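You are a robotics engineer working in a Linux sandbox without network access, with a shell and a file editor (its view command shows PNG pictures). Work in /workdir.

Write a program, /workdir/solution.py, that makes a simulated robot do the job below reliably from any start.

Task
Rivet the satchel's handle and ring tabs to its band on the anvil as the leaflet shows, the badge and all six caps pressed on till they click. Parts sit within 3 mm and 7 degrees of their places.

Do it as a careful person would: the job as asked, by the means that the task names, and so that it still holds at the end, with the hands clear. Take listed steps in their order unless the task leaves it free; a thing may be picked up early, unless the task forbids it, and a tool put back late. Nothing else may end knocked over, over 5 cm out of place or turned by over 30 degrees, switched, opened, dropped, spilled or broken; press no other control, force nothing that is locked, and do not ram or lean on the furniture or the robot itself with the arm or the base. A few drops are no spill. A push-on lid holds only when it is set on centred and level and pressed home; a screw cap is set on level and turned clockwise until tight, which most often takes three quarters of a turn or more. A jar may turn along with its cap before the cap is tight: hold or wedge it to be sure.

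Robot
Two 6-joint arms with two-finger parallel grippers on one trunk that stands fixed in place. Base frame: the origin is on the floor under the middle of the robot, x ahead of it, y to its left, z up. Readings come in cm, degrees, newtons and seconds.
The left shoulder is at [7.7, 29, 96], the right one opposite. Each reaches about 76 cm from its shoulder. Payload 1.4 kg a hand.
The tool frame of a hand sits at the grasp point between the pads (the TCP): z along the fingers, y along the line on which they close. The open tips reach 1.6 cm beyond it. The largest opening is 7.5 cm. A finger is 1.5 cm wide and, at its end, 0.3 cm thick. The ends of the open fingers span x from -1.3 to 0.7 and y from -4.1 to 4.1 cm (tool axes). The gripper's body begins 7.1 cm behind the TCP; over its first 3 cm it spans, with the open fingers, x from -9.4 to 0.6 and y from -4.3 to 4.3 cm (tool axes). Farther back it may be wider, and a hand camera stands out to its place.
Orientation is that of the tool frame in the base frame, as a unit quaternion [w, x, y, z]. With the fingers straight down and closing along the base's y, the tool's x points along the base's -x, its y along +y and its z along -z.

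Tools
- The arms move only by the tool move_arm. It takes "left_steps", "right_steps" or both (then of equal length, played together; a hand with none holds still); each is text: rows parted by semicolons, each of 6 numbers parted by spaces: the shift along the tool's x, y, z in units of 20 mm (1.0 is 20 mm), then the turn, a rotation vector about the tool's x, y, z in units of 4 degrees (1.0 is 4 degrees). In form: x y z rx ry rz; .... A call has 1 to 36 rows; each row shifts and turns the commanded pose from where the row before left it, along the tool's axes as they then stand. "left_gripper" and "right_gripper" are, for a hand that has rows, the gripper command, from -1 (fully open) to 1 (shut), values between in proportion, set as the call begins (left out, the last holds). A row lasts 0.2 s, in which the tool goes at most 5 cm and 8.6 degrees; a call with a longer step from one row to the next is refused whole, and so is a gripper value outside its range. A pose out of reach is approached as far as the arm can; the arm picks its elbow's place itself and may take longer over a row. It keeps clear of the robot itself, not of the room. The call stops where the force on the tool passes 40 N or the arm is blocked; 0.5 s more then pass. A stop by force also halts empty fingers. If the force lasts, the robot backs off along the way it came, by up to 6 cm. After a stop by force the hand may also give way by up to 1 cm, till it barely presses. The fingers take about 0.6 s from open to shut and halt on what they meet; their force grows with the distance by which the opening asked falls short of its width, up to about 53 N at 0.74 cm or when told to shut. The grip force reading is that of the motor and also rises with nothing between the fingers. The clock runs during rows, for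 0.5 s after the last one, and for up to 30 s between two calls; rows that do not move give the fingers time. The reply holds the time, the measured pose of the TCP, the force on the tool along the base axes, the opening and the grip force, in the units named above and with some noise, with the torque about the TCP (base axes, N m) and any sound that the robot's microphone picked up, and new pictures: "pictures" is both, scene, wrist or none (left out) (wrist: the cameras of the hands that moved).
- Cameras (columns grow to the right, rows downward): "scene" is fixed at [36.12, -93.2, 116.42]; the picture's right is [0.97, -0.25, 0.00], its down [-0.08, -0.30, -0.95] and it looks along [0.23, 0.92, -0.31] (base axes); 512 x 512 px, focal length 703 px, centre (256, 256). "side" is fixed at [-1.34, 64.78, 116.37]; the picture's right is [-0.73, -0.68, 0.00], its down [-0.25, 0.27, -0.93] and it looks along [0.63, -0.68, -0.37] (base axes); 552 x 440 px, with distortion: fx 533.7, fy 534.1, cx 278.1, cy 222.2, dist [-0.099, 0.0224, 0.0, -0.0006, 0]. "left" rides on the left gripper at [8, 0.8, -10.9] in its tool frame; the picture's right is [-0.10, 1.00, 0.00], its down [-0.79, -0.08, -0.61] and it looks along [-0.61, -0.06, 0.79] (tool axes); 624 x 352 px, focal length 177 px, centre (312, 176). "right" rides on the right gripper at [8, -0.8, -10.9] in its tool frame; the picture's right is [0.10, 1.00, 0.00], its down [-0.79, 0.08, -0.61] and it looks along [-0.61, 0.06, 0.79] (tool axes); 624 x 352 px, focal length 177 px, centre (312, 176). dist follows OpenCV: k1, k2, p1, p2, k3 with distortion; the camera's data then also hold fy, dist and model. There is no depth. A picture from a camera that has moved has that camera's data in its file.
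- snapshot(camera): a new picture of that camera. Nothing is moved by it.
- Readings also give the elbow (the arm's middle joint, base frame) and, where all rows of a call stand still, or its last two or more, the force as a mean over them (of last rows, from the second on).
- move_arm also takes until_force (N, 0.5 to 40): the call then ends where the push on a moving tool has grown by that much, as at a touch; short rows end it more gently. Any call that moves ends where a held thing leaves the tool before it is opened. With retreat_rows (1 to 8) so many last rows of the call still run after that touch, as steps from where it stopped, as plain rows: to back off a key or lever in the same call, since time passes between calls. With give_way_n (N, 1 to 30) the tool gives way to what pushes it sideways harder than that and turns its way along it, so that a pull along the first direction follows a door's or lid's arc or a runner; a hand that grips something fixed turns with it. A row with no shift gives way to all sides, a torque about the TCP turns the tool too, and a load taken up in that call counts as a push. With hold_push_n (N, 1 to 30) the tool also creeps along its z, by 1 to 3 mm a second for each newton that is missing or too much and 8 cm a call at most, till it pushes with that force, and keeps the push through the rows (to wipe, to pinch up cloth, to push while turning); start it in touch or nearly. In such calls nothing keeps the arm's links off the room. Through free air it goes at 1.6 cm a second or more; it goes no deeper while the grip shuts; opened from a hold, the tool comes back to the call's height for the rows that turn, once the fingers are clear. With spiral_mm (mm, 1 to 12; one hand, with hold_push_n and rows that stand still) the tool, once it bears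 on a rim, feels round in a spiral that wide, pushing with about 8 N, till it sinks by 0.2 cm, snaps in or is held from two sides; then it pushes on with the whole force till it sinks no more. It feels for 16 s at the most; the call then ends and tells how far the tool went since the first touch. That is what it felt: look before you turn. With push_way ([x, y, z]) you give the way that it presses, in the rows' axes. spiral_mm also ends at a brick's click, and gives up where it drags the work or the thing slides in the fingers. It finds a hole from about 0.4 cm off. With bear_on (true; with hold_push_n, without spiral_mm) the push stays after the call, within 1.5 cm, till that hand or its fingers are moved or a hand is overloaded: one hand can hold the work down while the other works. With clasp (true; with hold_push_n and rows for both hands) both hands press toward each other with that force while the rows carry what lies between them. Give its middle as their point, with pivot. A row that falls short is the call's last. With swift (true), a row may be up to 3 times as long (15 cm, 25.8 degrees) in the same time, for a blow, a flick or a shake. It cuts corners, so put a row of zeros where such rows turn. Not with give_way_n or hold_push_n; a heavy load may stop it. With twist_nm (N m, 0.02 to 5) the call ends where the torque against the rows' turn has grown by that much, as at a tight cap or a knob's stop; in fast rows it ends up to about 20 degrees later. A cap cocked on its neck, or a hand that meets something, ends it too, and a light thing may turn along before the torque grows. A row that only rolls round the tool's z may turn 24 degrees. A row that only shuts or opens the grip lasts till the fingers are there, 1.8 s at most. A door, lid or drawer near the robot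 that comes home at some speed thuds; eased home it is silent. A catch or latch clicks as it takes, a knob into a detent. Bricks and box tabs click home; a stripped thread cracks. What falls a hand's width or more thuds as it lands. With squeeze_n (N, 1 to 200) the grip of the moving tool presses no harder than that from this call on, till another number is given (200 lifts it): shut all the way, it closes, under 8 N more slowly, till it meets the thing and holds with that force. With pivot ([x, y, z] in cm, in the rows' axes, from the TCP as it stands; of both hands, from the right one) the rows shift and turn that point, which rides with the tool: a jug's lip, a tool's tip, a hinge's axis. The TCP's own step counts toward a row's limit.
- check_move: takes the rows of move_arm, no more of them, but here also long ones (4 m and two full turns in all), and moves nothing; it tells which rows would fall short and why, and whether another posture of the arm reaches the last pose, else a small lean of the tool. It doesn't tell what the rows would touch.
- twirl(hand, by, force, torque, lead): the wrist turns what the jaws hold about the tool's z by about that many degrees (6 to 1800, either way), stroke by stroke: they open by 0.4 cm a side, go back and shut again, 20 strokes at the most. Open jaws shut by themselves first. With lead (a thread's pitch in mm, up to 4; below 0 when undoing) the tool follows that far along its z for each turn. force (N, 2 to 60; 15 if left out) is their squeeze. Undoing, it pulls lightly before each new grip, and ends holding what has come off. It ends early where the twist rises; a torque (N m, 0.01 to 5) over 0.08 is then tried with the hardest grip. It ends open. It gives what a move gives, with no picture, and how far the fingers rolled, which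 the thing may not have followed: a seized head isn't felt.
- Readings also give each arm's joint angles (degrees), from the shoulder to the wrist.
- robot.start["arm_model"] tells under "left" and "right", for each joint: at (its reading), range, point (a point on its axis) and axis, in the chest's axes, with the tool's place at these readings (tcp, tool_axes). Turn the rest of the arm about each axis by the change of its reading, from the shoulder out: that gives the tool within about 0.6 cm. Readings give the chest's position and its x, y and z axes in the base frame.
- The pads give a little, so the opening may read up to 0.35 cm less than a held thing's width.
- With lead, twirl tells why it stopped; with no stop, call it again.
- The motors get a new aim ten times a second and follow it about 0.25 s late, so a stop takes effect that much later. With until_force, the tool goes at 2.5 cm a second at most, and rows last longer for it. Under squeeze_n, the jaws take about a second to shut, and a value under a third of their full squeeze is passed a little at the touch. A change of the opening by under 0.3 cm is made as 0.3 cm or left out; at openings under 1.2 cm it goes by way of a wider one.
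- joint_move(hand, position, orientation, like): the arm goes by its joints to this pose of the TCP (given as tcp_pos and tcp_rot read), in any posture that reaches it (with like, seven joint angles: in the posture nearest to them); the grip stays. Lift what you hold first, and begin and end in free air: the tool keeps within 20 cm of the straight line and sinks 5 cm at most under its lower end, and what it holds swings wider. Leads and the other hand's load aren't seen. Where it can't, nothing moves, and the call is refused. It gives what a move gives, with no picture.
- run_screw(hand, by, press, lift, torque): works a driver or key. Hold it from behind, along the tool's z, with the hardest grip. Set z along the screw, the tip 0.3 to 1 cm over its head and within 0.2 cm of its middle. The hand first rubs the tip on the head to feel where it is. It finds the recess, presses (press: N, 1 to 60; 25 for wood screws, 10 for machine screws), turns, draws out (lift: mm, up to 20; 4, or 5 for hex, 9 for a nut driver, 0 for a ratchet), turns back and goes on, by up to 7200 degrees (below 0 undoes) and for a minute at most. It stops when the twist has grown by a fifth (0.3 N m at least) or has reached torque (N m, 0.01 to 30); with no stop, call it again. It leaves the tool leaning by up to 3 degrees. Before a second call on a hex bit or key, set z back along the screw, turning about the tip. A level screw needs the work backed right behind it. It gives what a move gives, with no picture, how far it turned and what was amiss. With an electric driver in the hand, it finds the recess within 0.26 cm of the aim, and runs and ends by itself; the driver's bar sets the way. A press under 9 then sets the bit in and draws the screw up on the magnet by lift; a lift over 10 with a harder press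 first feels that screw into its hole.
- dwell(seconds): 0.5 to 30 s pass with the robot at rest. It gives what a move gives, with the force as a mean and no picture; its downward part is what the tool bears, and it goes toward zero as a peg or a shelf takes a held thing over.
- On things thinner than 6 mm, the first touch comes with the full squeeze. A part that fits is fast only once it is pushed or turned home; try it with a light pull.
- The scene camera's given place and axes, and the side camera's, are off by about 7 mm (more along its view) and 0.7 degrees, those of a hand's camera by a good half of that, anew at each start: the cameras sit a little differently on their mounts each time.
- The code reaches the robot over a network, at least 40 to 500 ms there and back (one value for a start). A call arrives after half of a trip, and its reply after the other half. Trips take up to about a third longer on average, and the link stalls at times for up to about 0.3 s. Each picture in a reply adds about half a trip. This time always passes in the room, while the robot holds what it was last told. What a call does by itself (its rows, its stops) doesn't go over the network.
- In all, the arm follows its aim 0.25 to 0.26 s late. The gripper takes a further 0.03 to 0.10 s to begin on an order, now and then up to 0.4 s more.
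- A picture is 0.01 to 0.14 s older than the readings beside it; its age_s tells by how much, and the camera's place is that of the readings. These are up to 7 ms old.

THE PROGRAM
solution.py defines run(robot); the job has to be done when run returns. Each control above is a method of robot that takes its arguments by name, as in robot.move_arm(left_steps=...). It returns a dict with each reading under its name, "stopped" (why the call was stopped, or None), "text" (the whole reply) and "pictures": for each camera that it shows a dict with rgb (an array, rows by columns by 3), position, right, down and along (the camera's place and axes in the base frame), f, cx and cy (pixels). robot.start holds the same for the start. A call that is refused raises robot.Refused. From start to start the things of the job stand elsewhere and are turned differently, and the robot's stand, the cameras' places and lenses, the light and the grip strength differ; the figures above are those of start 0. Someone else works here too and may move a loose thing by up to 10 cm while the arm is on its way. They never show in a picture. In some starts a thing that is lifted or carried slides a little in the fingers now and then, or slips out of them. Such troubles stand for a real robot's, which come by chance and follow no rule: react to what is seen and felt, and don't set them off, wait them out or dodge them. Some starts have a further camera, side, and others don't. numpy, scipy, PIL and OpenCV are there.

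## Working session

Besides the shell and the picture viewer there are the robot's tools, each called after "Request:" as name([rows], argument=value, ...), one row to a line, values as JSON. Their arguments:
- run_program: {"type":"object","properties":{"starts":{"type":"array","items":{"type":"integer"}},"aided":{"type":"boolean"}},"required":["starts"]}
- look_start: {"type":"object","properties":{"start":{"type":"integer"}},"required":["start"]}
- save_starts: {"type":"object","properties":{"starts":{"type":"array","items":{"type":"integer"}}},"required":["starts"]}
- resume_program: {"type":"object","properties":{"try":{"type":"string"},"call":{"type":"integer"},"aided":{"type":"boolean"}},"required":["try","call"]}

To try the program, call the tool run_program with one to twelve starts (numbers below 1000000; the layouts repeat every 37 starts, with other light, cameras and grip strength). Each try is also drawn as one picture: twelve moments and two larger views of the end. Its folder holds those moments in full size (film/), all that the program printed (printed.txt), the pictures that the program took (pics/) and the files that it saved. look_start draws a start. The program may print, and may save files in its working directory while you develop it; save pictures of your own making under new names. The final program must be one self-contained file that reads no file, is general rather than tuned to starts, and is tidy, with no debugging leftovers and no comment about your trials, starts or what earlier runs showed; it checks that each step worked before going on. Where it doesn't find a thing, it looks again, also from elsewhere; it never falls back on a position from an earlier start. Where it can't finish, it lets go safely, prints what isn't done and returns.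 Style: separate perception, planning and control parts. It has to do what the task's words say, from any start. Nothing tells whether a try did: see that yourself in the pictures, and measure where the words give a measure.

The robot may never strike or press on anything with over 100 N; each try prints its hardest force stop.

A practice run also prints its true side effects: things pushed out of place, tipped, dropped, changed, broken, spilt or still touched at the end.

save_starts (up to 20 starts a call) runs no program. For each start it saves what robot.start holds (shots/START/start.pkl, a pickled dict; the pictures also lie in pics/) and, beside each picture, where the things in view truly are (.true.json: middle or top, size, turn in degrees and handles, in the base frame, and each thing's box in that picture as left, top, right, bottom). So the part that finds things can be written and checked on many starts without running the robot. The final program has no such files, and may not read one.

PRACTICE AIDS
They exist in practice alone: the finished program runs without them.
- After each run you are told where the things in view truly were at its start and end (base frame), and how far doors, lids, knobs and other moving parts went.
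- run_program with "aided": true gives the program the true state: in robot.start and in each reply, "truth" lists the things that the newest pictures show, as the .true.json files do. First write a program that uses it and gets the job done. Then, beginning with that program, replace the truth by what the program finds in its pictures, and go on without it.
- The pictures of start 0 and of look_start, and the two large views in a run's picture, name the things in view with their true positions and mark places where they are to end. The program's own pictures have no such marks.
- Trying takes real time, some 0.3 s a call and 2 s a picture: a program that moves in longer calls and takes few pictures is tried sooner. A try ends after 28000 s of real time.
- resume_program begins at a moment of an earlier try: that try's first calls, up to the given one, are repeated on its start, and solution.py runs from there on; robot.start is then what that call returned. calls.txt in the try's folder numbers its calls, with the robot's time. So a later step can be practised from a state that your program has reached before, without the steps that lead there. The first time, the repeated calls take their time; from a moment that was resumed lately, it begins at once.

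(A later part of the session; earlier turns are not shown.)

```bash
cd /workdir && cat src/60_job.py; cat dev/dbg.py dev/harness.py; cat tmp/plan.py
```

```text
# =============================================================================================
# The job
# =============================================================================================

POST_TIP = POST_LENGTH - DIMPLE_DEPTH  # above the anvil's top


class Job:
    """Fills the slots in the leaflet's order, and checks each step before the next."""

    PATIENCE = 14  # tries and recoveries for one step

    def __init__(self, robot):
        self.hands = Hands(robot)
        self.snaps = 0  # how many had been heard when the last step was done
        self.steps = leaflet_steps()
        self.slots = [slot for step in self.steps for slot in step]
        self.scene = self.planner = None

    # ---- Knowing where the parts are

    def survey(self):
        views = self.hands.tour()
        self.scene = self.hands.scene = read_scene(views)
        self.planner = self.hands.planner = Planner(self.scene, [arm.eye for arm in self.hands.arms.values()])
        for place in self.planner.sweep_places():
            views += self.hands.look_round(self.planner.lookout(place), 2)
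        take_stock(self.scene, views)
        recalibrate(self.scene, views)
        dump(dict(sc=self.scene, V=views), 'survey.pkl'); stock(self)  #D
        if not self.complete():
            self.search(self.scene.anvil.place)
        self.examine_doubtful()

    def complete(self):
        return (all(self.scene.count(shape) >= count for shape, (count, _) in LARGE_PARTS.items())
                and self.scene.count(*ROUND) >= 2 * len(POST_PLACES))

    def search(self, place):
        """Looks for the missing parts, first round a place and then farther off, until all are found."""
        places = [place, *sorted(self.planner.sweep_places(), key=lambda other: norm(other - place))]
        views, visited = [], []
        for _ in range(len(places) + 2):
            hints = [hint for hint in self.scene.hints if all(norm((hint - spot)[:2]) > 5 for spot in visited)]
            visited.append(hints[0] if hints else places.pop(0))
            views += self.hands.look_round(self.planner.lookout(visited[-1]), 3)
            take_stock(self.scene, views)
            if self.complete() or not places:
                break
        if not self.complete():
            take_stock(self.scene, views + self.hands.tour())
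        stock(self)  #D
        self.examine_doubtful()

    def examine(self, body):
        """Looks closely at a loose post or cap, to be sure what it is and how it lies."""
        views = self.hands.look_round(apply(body.pose, body.shape.middle), 3, [body])
        self.scene.forget(body)
        if not views:
            return
        score, found = reidentify(body, views, self.scene.standing())
        print('EXAMINED', describe((0, body)), '->', describe((score, found)), TR(self.hands.arm, found))  #D
        if score > 0.5:
            found.examined = True
            self.scene.loose.append(found)

    def examine_doubtful(self):
        """Examines the fallen posts and caps, and the last found of a kind of which there seem too many."""
        for body in [body for body in self.scene.loose if body.shape in ROUND and tilt_of(body.pose) > 35]:
            if not body.examined:
                self.examine(body)
        for body in self.scene.loose[::-1]:
            if body.shape in ROUND and not body.examined and self.scene.count(body.shape) > len(POST_PLACES):
                self.examine(body)

    # ---- Moving the parts

    def relay(self, body, transfers):
        """Moves a part to another place on the table."""
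        transfer = self.hands.first_possible(transfers)
        if transfer is None:
            raise Trouble("no hand gets at a %s" % body.shape.name)
        print('RELAY', plan_text(body, transfer), 'tilt %.0f -> %.0f' % (tilt_of(body.pose), tilt_of(transfer.goal)))  #D
        self.hands.pick(body, transfer)
        self.release_slot(body)
        self.deposit()

    def deposit(self):
        """Sets the held part down at its goal on the table, and sees how it has come to rest."""
        body = self.hands.held
        self.hands.carry()
        self.hands.set_down()
        if body.shape in ROUND:
            self.examine(body)

    def put_away(self):
        """Lays the held part aside."""
        hands, transfer = self.hands, self.hands.transfer
        hands.check_grip()
        self.release_slot(hands.held)
        options = self.planner.returns(hands.held, transfer.start, [transfer.grasp])
        transfer.goal = transfer.start
        hands.transfer = hands.first_possible(option for option in options if option.eye is transfer.eye) or transfer
        self.deposit()

    def release_slot(self, body):
        """Counts a part as loose."""
        self.scene.forget(body)
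        self.scene.loose.append(body)
        for slot in self.slots:
            if slot.part is body:
                slot.part, slot.done = None, False

    def shift(self, body, goals):
        """Stands a fallen part up, or moves an upright one to where it gets to the goals more easily."""
        self.relay(body, self.planner.rightings(body) if tilt_of(body.pose) > 35 else self.planner.stopovers(body, goals))

    def clear_anvil(self):
        for _ in range(6):
            for body in self.planner.in_the_way()[:1]:
                self.shift(body, [goal for slot in self.slots if slot.shape is body.shape for goal in slot.goals(self.scene)])

    def take_for(self, slot):
        """Takes up the part that suits the slot best, after moving it about if need be."""
        goals = slot.goals(self.scene)
        for attempt in range(5):
            parts = [slot.part] if slot.part else [body for body in self.scene.loose if body.shape is slot.shape]
            upright = [body for body in parts if tilt_of(body.pose) <= 35]
            if not parts:
                self.search(self.scene.anvil.place)
            elif not upright:
                self.shift(parts[0], goals)
            else:
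                costs = self.planner.prospects([body.pose for body in upright], goals, grasps_of(slot.shape))
                upright = [upright[k] for k in np.argsort(costs)[:3]]
                options = heapq.merge(*(self.planner.deliveries(body, goals) for body in upright), key=lambda t: t.cost)
                transfer = self.hands.first_possible(options)
                if transfer is None or transfer.cost > (30 if slot.shape is BADGE else 9):
                    stopover = next(self.planner.stopovers(upright[0], goals), None)
                    if transfer is None or attempt < 2 and stopover and stopover.cost + 4 < transfer.cost:
                        self.shift(upright[0], goals)
                        continue
                body = next(body for body in upright if body.pose is transfer.start)
                print('PLAN', str(slot)[4:25], plan_text(body, transfer))  #D
                self.hands.pick(body, transfer)
                return self.release_slot(body)
        raise Trouble("no %s can be taken up" % slot.shape.name)

    def fit(self, slot):
        """Puts the held part in its slot and lets it go."""
        hands, body, anvil = self.hands, self.hands.held, self.scene.anvil.pose

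        def above(height):
            return lambda: shifted(slot.home(self.scene, hands.transfer.goal), height * Z)

        hands.carry(-2.5 * anvil[:3, 1] * (slot.shape in (STRIP, BAND)))
        if slot.shape in (POST, BADGE, CAP):
            depth = {POST: DIMPLE_DEPTH, BADGE: PIN_LENGTH - slot.proud, CAP: 0.36}[slot.shape]
            hands.insert(above(depth + 0.08 * (slot.shape is CAP)), depth)
            if slot.shape is CAP:
                hands.press_held()
        else:
            hands.thread(above(POST_TIP - slot.height), slot.ends)
            hands.arm.reach(hands.carrying(above({STRIP: 0.6, BAND: 0.4}.get(slot.shape, 0.1))()))
        hands.let_go()
        self.scene.loose.remove(body)
        self.scene.placed.append(body)
        slot.part = body

    # ---- Checking

    def look_at(self, slots):
        """Near views of the parts of neighbouring slots, or of both ends of a long one."""
        middle = np.mean([slot.along for slot in slots])
        places = [(middle, 3)] if slots[0].shape.radius < 5 else [(-9.6, 2), (9.6, 2)]
        views = [view for along, count in places for view in self.hands.look_round(
            self.scene.on_anvil(along, slots[0].height + 0.5)[:3, 3], count, [slot.part for slot in slots])]
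        if not views:
            raise Trouble("%s cannot be looked at" % slots[0])
        return views

    def inspect(self, slots, views):
        """Returns those of the slots whose parts do not sit well."""
        homes = [slot.home(self.scene, slot.part.pose) for slot in slots]
        for slot, home in zip(slots, homes):
            slot.part.pose = home
        askew, lost = [], []
        for slot, home in zip(slots, homes):
            there = measure(slot.part, home, views, self.scene.bodies())
            print(' RESULT', str(slot)[4:25], 'q %.2f' % slot.part.match, twist_between(home, slot.part.pose), TR(self.hands.arm, slot.part), 'call', self.hands.arm.robot.n)  #D
            if not there:
                lost.append(slot.part)
            elif sits_well(slot.part, home, slot.ends):
                measure_level(slot.part, home, views, self.scene.bodies())
            else:
                askew.append(slot)
        if lost:
            raise Astray(lost, homes[0][:3, 3])
        return askew

    def posts_stand(self, slot, views):
        """Whether all the posts show through the holes of this slot's part."""
        matches = [measure_level(post.part, post.part.pose, views, self.scene.bodies()) for post in slot.anchors]
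        print(' POSTS', np.array(matches))  #D
        return min(matches) > 0.3

    # ---- The steps

    def try_step(self, slots):
        """Fills the slots, or mends those whose parts do not sit well; marks them if they are done."""
        first = slots[0]
        if first.shape is STRIP:
            self.clear_anvil()
        for slot in slots:
            if slot.part is None:
                self.take_for(slot)
                self.fit(slot)
        views = self.look_at(slots)
        askew = self.inspect(slots, views)
        if first.shape is STRIP and (askew or not self.posts_stand(first, views)):
            self.relay(first.part, self.planner.returns(first.part, first.part.pose, grasps_of(STRIP)))
            raise Trouble("the strip does not go over the posts")
        if first.proud and self.hands.snaps == self.snaps and not askew:
            self.hands.press_home(first.part)
        if self.hands.snaps > self.snaps if first.proud else not askew:
            first.part.pose = shifted(first.part.pose, -first.proud * Z)
            self.snaps = self.hands.snaps
            for slot in slots:
                slot.done = True
            print('STEP DONE', slots[0], 'call', self.hands.arm.robot.n, 'real %.0f' % (_time.time() - T0))  #D
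        else:
            for slot in askew:
                self.take_for(slot)
                self.fit(slot)

    def recover(self, trouble):
        """Frees the hand, finds what has gone astray, and has bare posts checked again."""
        print('TROUBLE', trouble, 'call', self.hands.arm.robot.n)  #D
        self.hands.arm.lift(3)
        if isinstance(trouble, Astray):
            for body in trouble.bodies:
                self.release_slot(body)
                self.scene.forget(body)
        if self.hands.held:
            self.put_away()
        if not any(slot.shape is STRIP and slot.part for slot in self.slots):
            for slot in self.slots:
                slot.done = False
        if isinstance(trouble, Astray):
            self.search(trouble.place)

    def work(self):
        self.survey()
        trouble, setbacks = None, collections.Counter()
        while not all(slot.done for slot in self.slots):
            step = next(step for step in self.steps if not all(slot.done for slot in step))
            try:
                if trouble:
                    self.recover(trouble)
                else:
                    self.try_step(step)
                trouble = None
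            except Trouble as new:
                trouble = new
            setbacks[step[0]] += not step[0].done
            if setbacks[step[0]] > self.PATIENCE:
                raise trouble or Trouble("%s does not stay in its place" % step[0])

    def leave(self):
        """Lets go of what is held and takes the hands away."""
        for _ in range(3):
            with contextlib.suppress(Trouble):
                self.hands.arm.lift(3)
                if self.hands.held:
                    self.put_away()
                return self.hands.park()


def run(robot):
    robot = Recorder(robot)  #D
    job = Job(robot)
    try:
        job.work()
    except Trouble as trouble:
        print("Stopped: %s." % trouble)
    except Exception: print(_tb.format_exc())  #D
    dump(dict(job=job), 'end.pkl')  #D
    job.leave()
    for slot in job.slots:
        if not slot.done:
            print("Not done: %s." % slot)
print=dprint; VV=[]
T0=_time.time(); FORCES=(20,25,29,33,36,39)
_TN={'post':'rivet post','cap':'rivet cap','strip':'stiffening strip','band':'leather band','handle':'leather handle','ring tab':'ring tab','badge':'oval badge'}
def _truth(a,b,near):
    L=[t for t in a.reply.get('truth',[]) if t['name']==_TN[b.shape.name]]
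    return min(L,key=lambda t:norm(np.array(t['centre'])-near)) if L else None
def TR(a,b):
    P=b.pose if b.holder is None else a.fingers@b.pose; t=_truth(a,b,P[:3,3])
    return t and 'T %s y%d t%d'%(t['centre'],t['yaw'],t['tilt'])
def terr(a,b,v):
    P=outer_frame(v,b); m=apply(P,b.shape.middle); t=_truth(a,b,m)
    return t and 'T-est %s t%d/%d'%(np.array(t['centre'])-m,t['tilt'],tilt_of(P))
def describe(p): return '%s %s t%d %.2f'%(p[1].shape.name,p[1].place.round(1),tilt_of(p[1].pose),p[0])
def plan_text(b,t):
    G=t.start@t.grasp.fingers; E=t.goal@t.grasp.fingers
    return '%s %s->%s %s cost %.1f tilt %.0f->%.0f az %.0f->%.0f at %s'%(b.shape.name,b.place.round(1),t.goal[:3,3].round(1),t.eye.hand,t.cost,angle_between(G[:3,2],-Z),angle_between(E[:3,2],-Z),wrap(heading(G[:3,1])-90),wrap(heading(E[:3,1])-90),t.grasp.point_in_part.round(1))
def stock(job):
    print('STOCK',*['%s(%.1f,%.1f,%.1f%s)'%(b.shape.name,*b.place,' t%d'%tilt_of(b.pose) if tilt_of(b.pose)>5 else '') for b in job.scene.loose])
def badge_map(H,entry,rim):
    rng=np.random.default_rng(1); band=[b for b in H.scene.placed if b.shape is BAND][0]
    for k in range(20):
        off=np.r_[rng.uniform(-.16,.16,2),0,0,0,rng.choice([-3,0,0,3])]*(k>3)
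        ok=H.dab(nudged(entry(),off),max(.25,.6/(1+.5*k)),.21)
        v=VV[-1]; E=entry(); P=v.fingers@H.held.pose; d=twist_between(E,P); a=unit(v.fingers[:3,0]*[1,1,0]); b=np.cross(a,Z)
        print('  MAP',k,ok,'%.3f %.3f %.1f %.3f'%(d[:3]@a,d[:3]@b,d[5],H.height()-rim),'%.2f'%d[2],band.place[:2].round(2))
        if not ok: break

# ---- dev harness ----
import pickle as _pk, os as _os, time as _time, traceback as _tb, glob as _glob
np.set_printoptions(precision=2,suppress=True,linewidth=200)
LIMIT=900
class Recorder:
    def __init__(s, robot, n0=0):
        s.r = robot; s.start = robot.start; s.Refused = robot.Refused; s.n=n0
    def __getattr__(s, name):
        if name.startswith('__'): raise AttributeError(name)
        f = getattr(s.r, name)
        def call(**k):
            s.n+=1
            if s.n==LIMIT: raise RuntimeError('call limit')
            o = f(**k)
            with open('log.txt','a') as g: _b.print('##',s.n,name,{a:b for a,b in k.items() if 'steps' not in a},'\n'+o['text'],file=g)
            for l in o['text'].split('\n'):
                if l.startswith('heard'): print('    HEARD',l,'call',s.n)
            return o
        return call
def _shapes(): return {k:v for k,v in globals().items() if isinstance(v,Shape) and k.isupper()}
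class _P(_pk.Pickler):
    def persistent_id(s,o):
        if isinstance(o,Shape):
            for k,v in _shapes().items():
                if v is o: return ('shape',k)
        if isinstance(o,type) and globals().get(o.__name__) is o and o.__module__==Eye.__module__: return ('class',o.__name__)
        if isinstance(o,Recorder): return ('robot',)
        if isinstance(o,np.ndarray) and o.shape[:2]==(352,624):
            if o.dtype!=np.uint8: return ('none',)
            return ('png',id(o),cv2.imencode('.png',o)[1].tobytes())
        if isinstance(o,np.ndarray) and o.size>300000: return ('none',)
def dump(obj,f): _P(open(f,'wb')).dump(obj)
def load(f,robot=None):
    class U(_pk.Unpickler):
        def persistent_load(s,p):
            if p[0] in('shape','class'): return globals()[p[1]]
            if p[0]=='png': return cv2.imdecode(np.frombuffer(p[2],np.uint8),-1)
            return robot if p[0]=='robot' else None
    return U(open(f,'rb')).load()

def resume(robot,f):
    robot=Recorder(robot); S=load('/workdir/runs/'+f,robot); robot.n=S['n']; return robot,S
def reaching(arm,place,tilt,roll=0): return pointing(place,heading(np.asarray(place)-arm.kinematics.base),tilt)@pose(turn=roll*Z)
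def tips(F,x=0.0,h=0.0): return F@pose((-x,0,-(FINGER_END-h)))
def said(a): return [l for l in a.reply['text'].split('\n') if not l.startswith(('left','right','chest','time','stops so')) or 'reach' in l]
import builtins as _b
def dprint(*a,**k):
    with open('dev.txt','a') as f: _b.print(*a,file=f,**k)

def keep(view,hands):
    VV[:]=[view]; _os.makedirs('v',exist_ok=True)
    dump(dict(v=view,sc=hands.scene,held=hands.held,truth=hands.arm.reply.get('truth')),'v/%04d.pkl'%hands.arm.robot.n)
cv2.setNumThreads(1)
exec(open('/workdir/dev/off.py').read())
import sys,time
from multiprocessing import Pool
def one(d):
    S=load(d+'/survey.pkl'); sc=S['sc']; eyes=list({v.eye:0 for v in S['V']}); P=Planner(sc,eyes); slots=[s for st in leaflet_steps() for s in st]; o=[]
    for b in sc.loose:
        goals=[g for s in slots if s.shape is b.shape for g in s.goals(sc)]
        if tilt_of(b.pose)>35: t=next(P.rightings(b),None); k='R'
        else:
            t=next(P.deliveries(b,goals),None); k='D'
            if t is None or t.cost>9:
                c=t and round(t.cost); t=next(P.stopovers(b,goals),None); k='D%s S'%c
        if t is None or t.cost>9 or 'S' in k: o.append('%s(%.0f,%.0f) %s%s'%(b.shape.name,*b.place[:2],k,t and round(t.cost)))
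    for s in slots:
        if s.shape in ROUND:
            c=P.prospects([pose((35,-15,74)),pose((35,15,74))],s.goals(sc),grasps_of(s.shape)).min()
            if c>4: o.append('slot %s %.1f: %.0f'%(s.shape.name,s.along,c))
    return d.split('_')[1]+': '+'; '.join(o)
with Pool(4) as p:
    for l in p.imap(one,[d for a in sys.argv[1:] for d in sorted(glob.glob('/workdir/runs/'+a))]): print(l)
```

```bash
cd /workdir && cat src/10_geometry.py src/20_camera.py
```

```text
"""Rivets a satchel's handle and ring tabs to its band on the anvil.

The file has four parts: geometry, perception, planning and control; the job at the end ties
them together. Lengths are in cm, angles in degrees, and poses are 4 x 4 matrices.
"""
import collections
import contextlib
import functools
import heapq
import itertools

import cv2
import numpy as np
from scipy.spatial import ConvexHull
from scipy.spatial.transform import Rotation


class Trouble(Exception):
    """A step did not work, but may when it is tried again."""


# =============================================================================================
# Geometry
# =============================================================================================

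X, Y, Z = np.eye(3)


def norm(v):
    return np.linalg.norm(v, axis=-1)


def dot(a, b):
    return np.sum(a * b, -1)


def unit(v):
    return v / np.maximum(norm(v), 1e-12)[..., None]


def wrap(angle, period=360.0):
    return (angle + period / 2) % period - period / 2


def heading(v):
    return np.degrees(np.arctan2(v[1], v[0]))


def angle_between(a, b):
    return np.degrees(np.arctan2(norm(np.cross(a, b)), np.dot(a, b)))


def pose(place=(0, 0, 0), turn=(0, 0, 0)):
    """The pose with this origin and this rotation vector."""
    matrix = np.eye(4)
    matrix[:3, :3] = cv2.Rodrigues(np.radians(np.asarray(turn, float)))[0]
    matrix[:3, 3] = place
    return matrix


def frame(place, x, y, z):
    matrix = np.eye(4)
    matrix[:3] = np.column_stack([x, y, z, place])
    return matrix


def inverse(matrix):
    result = np.eye(4)
    result[:3, :3] = matrix[:3, :3].T
    result[:3, 3] = -matrix[:3, 3] @ matrix[:3, :3]
    return result


def apply(matrix, points):
    return np.asarray(points) @ matrix[:3, :3].T + matrix[:3, 3]


def turn_of(matrix):
    return Rotation.from_matrix(matrix[..., :3, :3]).as_rotvec(degrees=True)


def tilt_of(matrix):
    return angle_between(matrix[:3, 2], Z)


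def shifted(matrix, shift):
    return pose(shift) @ matrix


def nudged(matrix, twist):
    """The pose shifted by twist[:3] and turned about its own origin by twist[3:], in outer axes."""
    result = pose(turn=twist[3:]) @ matrix
    result[:3, 3] = matrix[:3, 3] + twist[:3]
    return result


def twist_between(start, end):
    """The twist that nudges start to end."""
    return np.r_[end[:3, 3] - start[:3, 3], turn_of(end @ inverse(start))]


def levelled(matrix, like):
    """The pose with the height and the tilt of another."""
    return nudged(like, twist_between(like, matrix) * [1, 1, 0, 0, 0, 1])


def pointing(place, yaw, tilt=0.0, lean=0.0):
    """A tool pose with the fingers down, tilted towards the heading yaw and leaning sideways."""
    return pose(place, yaw * Z) @ pose(turn=-lean * X) @ pose(turn=(180 - tilt) * Y)


class Kinematics:
    """The joints of one arm, as its readings describe them."""

    LIMITS = np.array([[-148, 173], [-88, 118], [14, 175], [-88, 88], [2, 178], [-118, 118]])
    SHOULDER, UPPER_ARM, FOREARM, WRIST, FLANGE = 2.0, 26.4, (24.5, 6.0), 7.4, (4.4, 16.63)
    LEDGE = (9.5, -10.3)  # the x and z of its edge, from the arm's base

    def __init__(self, hand, chest):
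        self.sign = 1 if hand == "right" else -1
        self.base = np.asarray(chest) + [6.0, -30.0 * self.sign, 0]

    def chain(self, joints):
        """The tool's pose, and each joint's axis and a point on it."""
        links = [((0, 0, 0), self.sign * Z, 0), (self.SHOULDER * X, Y, 0),
                 (self.UPPER_ARM * Z, Y, 90), ((self.FOREARM[0], 0, self.FOREARM[1]), Y, 90),
                 (-self.WRIST * Z, -self.sign * X, 90), ((0, 0, 0), -self.sign * Z, 0)]
        link, axes, points = pose(self.base), [], []
        for (offset, axis, zero), angle in zip(links, joints):
            link = link @ pose(offset, axis * (angle - zero))
            axes.append(link[:3, :3] @ axis)
            points.append(link[:3, 3])
        tool = link @ pose((-self.FLANGE[0], 0, -self.FLANGE[1]), 180 * Y)
        return tool, np.array(axes), np.array(points)

    def tool(self, joints):
        return self.chain(joints)[0]

    def joints(self, tool):
        """The joint angles for one or many tool poses; with the arm stretched out if too far."""
        x, _, z, place = np.moveaxis(tool[..., :3, :], -1, 0)
        wrist = place - self.FLANGE[0] * x - self.FLANGE[1] * z - self.base
        swing = np.arctan2(wrist[..., 1], wrist[..., 0])
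        out = np.stack([np.cos(swing), np.sin(swing), 0 * swing], -1)
        pitch = np.arctan2(dot(z, out), z[..., 2]) % (2 * np.pi)
        lean = np.arcsin(np.clip(z[..., 1] * out[..., 0] - z[..., 0] * out[..., 1], -1, 1))
        back = np.cos(pitch)[..., None] * out - np.sin(pitch)[..., None] * Z
        roll = np.arctan2(dot(np.cross(back, x), z), dot(back, x))
        u = dot(wrist, out) - self.SHOULDER - self.WRIST * np.sin(pitch)
        v = wrist[..., 2] - self.WRIST * np.cos(pitch)
        a, b = self.UPPER_ARM, np.hypot(*self.FOREARM)
        bend = np.arccos(np.clip((u * u + v * v - a * a - b * b) / (2 * a * b), -1, 1))
        lift = np.arctan2(u, v) - np.arctan2(b * np.sin(bend), a + b * np.cos(bend))
        elbow = bend + np.arctan2(self.FOREARM[1], self.FOREARM[0])
        return np.degrees(np.stack([self.sign * swing, lift, elbow, pitch - lift - elbow,
                                    np.pi / 2 - self.sign * lean, self.sign * roll], -1))

    def margins(self, joints):
        """How far each joint is from its limits."""
        return np.minimum(joints - self.LIMITS[:, 0], self.LIMITS[:, 1] - joints)

    def trunk_gap(self, tool):
        """How far the camera, the gripper and the fingers are from the ledge at the trunk's front."""
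        balls = np.array([(8.8, -0.8 * self.sign, -12.2, 1), (-4.2, 0, -8.3, 1), (-1, 0, -1.4, 1)])
        beyond = balls @ tool[..., [0, 2], :].swapaxes(-1, -2) - self.base[[0, 2]] - self.LEDGE
        return np.min(norm(np.maximum(beyond, 0)) + np.minimum(beyond.max(-1), 0) - [2, 8.3, 3.6], -1)

    def loads(self, joints):
        """The torque of the arm's own weight on each joint, in N m."""
        tool, axes, points = self.chain(joints)
        masses = np.array([0, 1.2, 1.0, 0.45, 0.4, 0.7])
        centres = np.array([points[0], points[1:3].mean(0), points[2:4].mean(0), points[3],
                            points[4], points[4] + 7 * tool[:3, 2]])
        beyond = np.triu(np.ones((6, 6))) * masses
        levers = beyond @ centres - beyond.sum(1)[:, None] * points
        return 0.0981 * (axes[:, 1] * levers[:, 0] - axes[:, 0] * levers[:, 1])


# =============================================================================================
# Perception
# =============================================================================================

TABLE = 74.0
FINGER_END = 1.6


class Eye:
    """The camera of one hand, and what is known of how its true pose differs from the read one.

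    The differences are joint offsets, the joints' sag under the arm's weight, the camera's seat
    on its mount, and a shift of the whole arm.
    """

    SPREAD = np.r_[0.4, 0.8, 0.7, 2, 1.5, 2.5, 0.04, 0.07, 0.3, 0.5, [0.08] * 3, [0.2] * 3, 1, 0.4, 0.4]
    SAG = np.array([0.06, 0.08, 0.3, 0.7])  # degrees per N m

    def __init__(self, hand, start):
        self.hand = hand
        self.kinematics = Kinematics(hand, start["chest position"])
        self.read_mount = inverse(read_tool(start, hand)) @ read_camera(start["pictures"][hand])
        self.grip = inverse(self.read_mount)  # the pose of the fingers in the camera's axes
        self.errors = np.zeros(len(self.SPREAD))
        self.lash = np.zeros(6)  # how far the joints trail their motors at present
        self.bench, self.white = pose((45, 0, TABLE)), None  # where to take the table's colour, and the last one

    def bend(self, joints):
        """How far the true joint angles are from the read ones."""
        sag = (self.SAG + self.errors[6:10]) * self.kinematics.loads(joints)[1:5]
        return self.errors[:6] + np.r_[0, sag, 0]

    def seat(self):
        return inverse(self.grip) @ pose(self.errors[10:13], self.errors[13:16])

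    def camera(self, joints, slack=0):
        """The true camera pose, and how it is nudged by each joint and by each of the errors."""
        tool, axes, points = self.kinematics.chain(joints + self.bend(joints) + slack)
        camera = tool @ self.seat()
        by_joint = np.c_[np.radians(np.cross(axes, camera[:3, 3] - points)), axes].T
        by_sag = by_joint[:, 1:5] * self.kinematics.loads(joints)[1:5]
        by_errors = np.c_[by_joint, by_sag, np.kron(np.eye(2), camera[:3, :3]), np.eye(6, 3)]
        return shifted(camera, self.errors[16:]), by_joint, by_errors

    def fingers(self, joints):
        """The true pose of the fingers at these joint readings."""
        tool = self.kinematics.tool(joints + self.bend(joints))
        return shifted(tool @ self.seat() @ self.grip, self.errors[16:])

    def joints_for(self, fingers):
        """The joint readings at which the fingers truly have this pose."""
        tool = shifted(fingers, -self.errors[16:]) @ inverse(self.seat() @ self.grip)
        true = self.kinematics.joints(tool)
        return true - self.bend(true - self.errors[:6])


def read_tool(reply, hand):
    turn = Rotation.from_quat(np.roll(reply[hand + "_tcp_rot"], -1))
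    return pose(reply[hand + "_tcp_pos"], turn.as_rotvec(degrees=True))


def read_camera(picture):
    axes = np.column_stack([picture["right"], picture["down"], picture["along"]])
    return pose(picture["position"], turn_of(axes))


def hull(points):
    return cv2.convexHull(np.asarray(points, np.float32), returnPoints=False)[:, 0]


def fill(mask, outline, value=1):
    corners = np.round(np.clip(outline, -2000, 2000) * 16).astype(np.int32)
    cv2.fillConvexPoly(mask, corners[hull(outline)], value, shift=4)


def finger_solids(opening):
    """The two fingers in the tool frame, each as a stack of convex pieces."""
    # height above the tip, x of the slanted edge, y of the inner and of the outer face
    sections = [(0, -0.52, 0.0, 0.27), (2.64, -2.77, 0.07, 0.75), (5, -5.03, 0.27, 1.74),
                (5.8, -9.4, 0.3, 2.1), (8.7, -9.4, 0.3, 2.5)]
    return [np.array([(x, side * (opening / 2 + y), FINGER_END - height)
                      for height, edge, *faces in pair for x in (edge, 0.7) for y in faces])
            for pair in zip(sections, sections[1:]) for side in (-1, 1)]


class View:
    """One picture of a hand camera, white-balanced on the table."""

    SLACK = np.array([0.07, 0.04, 0.06, 0.06, 0.07, 0.07])  # how far the joints may be from the model

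    def __init__(self, eye, reply):
        picture = reply["pictures"][eye.hand]
        self.eye = eye
        self.focal = picture["f"]
        self.centre = np.array([picture["cx"], picture["cy"]]) - 0.5
        self.opening = reply[eye.hand + "_grip_width"]
        self.joints = eye.kinematics.joints(read_camera(picture) @ inverse(eye.read_mount)) + eye.lash
        self.slack = np.zeros(6)
        self.update()
        self.raw = picture["rgb"]
        self.balance()

    def balance(self):
        self.clear = self.beside_gripper()
        self.white = self.table_colour()

    def update(self):
        self.camera, self.by_slack, self.by_errors = self.eye.camera(self.joints, self.slack)

    @property
    def fingers(self):
        return self.camera @ self.eye.grip

    def pixels(self, seen):
        """The pixels of points given in the camera's axes."""
        return seen[..., :2] / np.maximum(seen[..., 2:], 0.5) * self.focal + self.centre

    def project(self, points):
        return self.pixels(apply(inverse(self.camera), points))

    def rays(self, pixels):
        flat = (np.asarray(pixels) - self.centre) / self.focal
        return np.concatenate([flat, np.ones_like(flat[..., :1])], -1) @ self.camera[:3, :3].T

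    def on_level(self, pixels, level):
        """The points at this height that the pixels show."""
        rays = self.rays(pixels)
        depth = (level - self.camera[2, 3]) / np.minimum(rays[..., 2:], -1e-3)
        return self.camera[:3, 3] + rays * depth

    def scale(self, points):
        """Pixels per cm at these points."""
        return self.focal / np.maximum((points - self.camera[:3, 3]) @ self.camera[:3, 2], 0.5)

    def beside_gripper(self, margin=2):
        mask = np.zeros(self.raw.shape[:2], np.uint8)
        body = np.array(list(itertools.product((-9.4, 0.7), (-4.6, 4.6), (-6.8, -10.0))))
        for solid in finger_solids(self.opening) + [body]:
            fill(mask, self.pixels(apply(self.eye.grip, solid)))
        return 1 - cv2.dilate(mask, np.ones((2 * margin + 1,) * 2, np.uint8))

    def table_colour(self):
        """The commonest greyish colour where the table should be."""
        rows, columns = np.nonzero(self.clear[::4, ::4])
        spots = apply(inverse(self.eye.bench), self.on_level(np.c_[columns, rows] * 4.0, TABLE))
        colours = self.raw[rows * 4, columns * 4].astype(np.float32) + 1
        tint = np.log(colours[:, 2] / colours[:, 0])
        keep = np.all(abs(spots - 5 * Y) < (21, 35, np.inf), 1) & (abs(tint - 0.12) < 0.2) & (colours[:, 1] > 55)
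        if keep.sum() < 50:
            return np.full(3, 130, np.float32) if self.eye.white is None else self.eye.white
        self.eye.white = np.median(colours[keep], 0)
        return self.eye.white

    def values(self, name, pixels):
        return channel(sample(self.raw, pixels) / self.white, name)

    def shows(self, points):
        return sample(self.clear, self.project(points), cv2.INTER_NEAREST) > 0


def channel(colours, name):
    """White-balanced colours as "rgb", "grey", "red", "gold" or "brass"; the table is 1 or 0.
    Gold tells the metal from leather best, and brass puts its outline most truly."""
    red, green, blue = np.moveaxis(colours, -1, 0)
    if name == "grey":
        return (red + green + blue) / 3
    if name == "red":
        return (red - green) / (red + green + 0.15)
    if name == "gold":
        return 2 * ((green - blue) / (green + blue + 0.15) - 1.2 * channel(colours, "red"))
    if name == "brass":
        return (1.5 * green - 0.5 * red - blue) / (channel(colours, "grey") + 0.25)
    return colours


def sample(image, pixels, method=cv2.INTER_LINEAR):
    """The image's values at pixels of any array shape; zero outside it."""
    flat = np.asarray(pixels, np.float32).reshape(-1, 2)
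    padded = np.resize(flat, (len(flat) // 512 + 1, 512, 2)) if len(flat) else np.zeros((1, 1, 2), np.float32)
    values = cv2.remap(image, padded, None, method).reshape(-1, *image.shape[2:])
    return values[:len(flat)].reshape(np.shape(pixels)[:-1] + image.shape[2:])


class Body:
    """A rigid thing: its shape, its pose, and how far that may be from a first guess."""

    def __init__(self, shape, guess, spread=(0,) * 6):
        self.shape = shape
        self.pose = guess.copy()
        self.holder = None  # the eye of the hand that holds it; the pose is then in the tool frame
        self.berth = None  # where it last stood as a loose part
        self.examined = False
        self.expect(spread)

    def expect(self, spread):
        self.guess, self.spread = self.pose.copy(), np.maximum(spread, 1e-4)

    @property
    def place(self):
        return self.pose[:3, 3]


class Sighting:
    """Where points of a body were found in a view, each measured along one picture direction;
    the noise of those that were not found is infinite."""

    def __init__(self, view, body, points, directions, pixels, noise):
        self.view, self.body, self.points, self.directions = view, body, points, directions
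        self.offsets = np.sum(directions * pixels, 1)
        self.noise = np.broadcast_to(noise, len(points))

    def linearise(self):
        """The misfit in pixels and its slopes by nudges of the camera and of the body."""
        view, body = self.view, self.body
        outer = view.fingers if body.holder is view.eye else np.eye(4)
        world = apply(outer @ body.pose, self.points)
        seen = apply(inverse(view.camera), world)
        misfit = np.sum(self.directions * view.pixels(seen), 1) - self.offsets
        depth = np.maximum(seen[:, 2:], 0.5)
        along = -np.sum(self.directions * seen[:, :2], 1, keepdims=True) / depth
        slope = (np.c_[self.directions, along] * view.focal / depth) @ view.camera[:3, :3].T
        by_camera = -np.c_[slope, np.radians(np.cross(world - view.camera[:3, 3], slope))]
        slope = slope @ outer[:3, :3]
        by_body = np.c_[slope, np.radians(np.cross(self.points @ body.pose[:3, :3].T, slope))]
        return misfit, by_camera * (body.holder is not view.eye), by_body

    def hits(self):
        """Which of the points were found where the body's pose puts them."""
        return np.isfinite(self.noise) & (abs(self.linearise()[0]) < 1)


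def adjust(sightings, bodies=(), views=(), eyes=(), tolerance=1.0, rounds=2):
    """Moves the given bodies, views and eyes to fit the sightings; returns the covariances."""
    slots, size = {}, 0
    for item in (*bodies, *views, *eyes):
        width = len(Eye.SPREAD) if item in eyes else 6
        slots[item], size = np.arange(size, size + width), size + width
    for _ in range(rounds):
        weights = np.concatenate([b.spread for b in bodies] + [View.SLACK] * len(views)
                                 + [Eye.SPREAD] * len(eyes)) ** -2.0
        gradient = weights * np.concatenate([twist_between(b.guess, b.pose) for b in bodies]
                                            + [v.slack for v in views] + [e.errors for e in eyes])
        normal = np.diag(weights)
        for sighting in sightings:
            view = sighting.view
            misfit, by_camera, by_body = sighting.linearise()
            blocks = [(slots[item], slope) for item, slope in (
                (sighting.body, by_body), (view, by_camera @ view.by_slack),
                (view.eye, by_camera @ view.by_errors)) if item in slots]
            if blocks:
                index, slope = np.concatenate([b[0] for b in blocks]), np.hstack([b[1] for b in blocks])
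                weight = sighting.noise ** -2.0 / (1 + (misfit / tolerance) ** 2)
                normal[np.ix_(index, index)] += slope.T @ (slope * weight[:, None])
                gradient[index] += slope.T @ (weight * misfit)
        covariance = np.linalg.inv(normal)
        step = -covariance @ gradient
        for body in bodies:
            body.pose = nudged(body.pose, step[slots[body]])
        for eye in eyes:
            eye.errors = eye.errors + step[slots[eye]]
        for view in views:
            view.slack = view.slack + step[slots[view]]
            view.update()
    return {item: covariance[np.ix_(slot, slot)] for item, slot in slots.items()}


def gold_spots(view):
    """The middles of the gold patches that are about as big as a post or a cap."""
    gold = cv2.GaussianBlur(channel(view.raw / view.white, "gold"), (0, 0), 0.9)
    count, labels, boxes, _ = cv2.connectedComponentsWithStats((gold > 0.14).astype(np.uint8))
    spots = []
    for label in range(1, count):
        left, top, width, height, area = boxes[label]
        if area < 5 or max(width, height) > 60 or min(left, top) < 2:
            continue
        window = np.s_[top - 2:top + height + 2, left - 2:left + width + 2]
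        if view.clear[window].shape != (height + 4, width + 4) or not view.clear[window].all():
            continue
        patch = gold[window] * (labels[window] == label)
        weight = np.clip(patch / patch.max() * 2.5 - 0.5, 0, 1)
        rows, columns = np.indices(weight.shape)
        pixel = np.array([np.sum(weight * columns), np.sum(weight * rows)]) / weight.sum()
        pixel += [left - 2, top - 2]
        place = view.on_level(pixel, TABLE + 0.5)
        area = weight.sum() / view.scale(place) ** 2 / norm(view.rays(pixel))
        if patch.max() > 0.2 and 0.35 < area < 2.0 and 12 < place[0] < 82 and abs(place[1]) < 60:
            spots.append(pixel)
    return np.reshape(spots, (-1, 2))


def match_patterns(seen, known, reach):
    """Pairs points of two plane patterns that differ by a small shift, turn and scale."""
    seen, known = seen[:, 0] + 1j * seen[:, 1], known[:, 0] + 1j * known[:, 1]
    best, pairs = 0, []
    for a, b in zip(*np.nonzero(abs(seen[:, None] - known) < reach)):
        for scale, turn in itertools.product((0.92, 1, 1.08), np.radians(np.linspace(-1.2, 1.2, 7) * reach)):
            gaps = abs(((seen - seen[a]) * scale * np.exp(1j * turn) + known[b])[:, None] - known)
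            score = np.exp(-(gaps.min(1) / 1.2) ** 2).sum()
            if score > best:
                best = score
                pairs = [(i, j) for i, j in enumerate(gaps.argmin(1))
                         if gaps[i, j] < 1.5 and gaps[:, j].argmin() == i]
    return pairs if len(pairs) >= 3 else []


def calibrate_on_spots(views):
    """Finds the eyes' errors from how the small gold parts line up between views."""
    def sight(view, body, pixel):
        return Sighting(view, body, np.zeros((2, 3)), np.eye(2), np.array([pixel] * 2), 0.5)

    marks, sightings, done = [], [], []
    for view in views:
        view.update()
        pixels = gold_spots(view)
        known = sum(other.eye is view.eye for other in done)
        done.append(view)
        eyes = list({other.eye: 0 for other in done})
        pairs = []
        if marks and len(pixels):
            pairs = match_patterns(view.on_level(pixels, TABLE + 0.5), np.array([m.place for m in marks]),
                                   8.0 if known < 2 else 3.0)
        if pairs:
            adjust(sightings + [sight(view, marks[j], pixels[i]) for i, j in pairs], marks, done, eyes, 4.0, 4)
        for pixel in pixels:
            gaps = [norm(view.project(mark.place) - pixel) for mark in marks]
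            if not gaps or min(gaps) > 3 + 0.4 * view.scale(view.on_level(pixel, TABLE)):
                marks.append(Body(None, pose(view.on_level(pixel, TABLE + 0.45)), (5, 5, 0.3, 0, 0, 0)))
                gaps.append(0)
            sightings.append(sight(view, marks[np.argmin(gaps)], pixel))
        adjust(sightings, marks, done, eyes, 1.0, 2)
    adjust(sightings, marks, done, eyes, 0.7, 4)
    return marks, sightings
```

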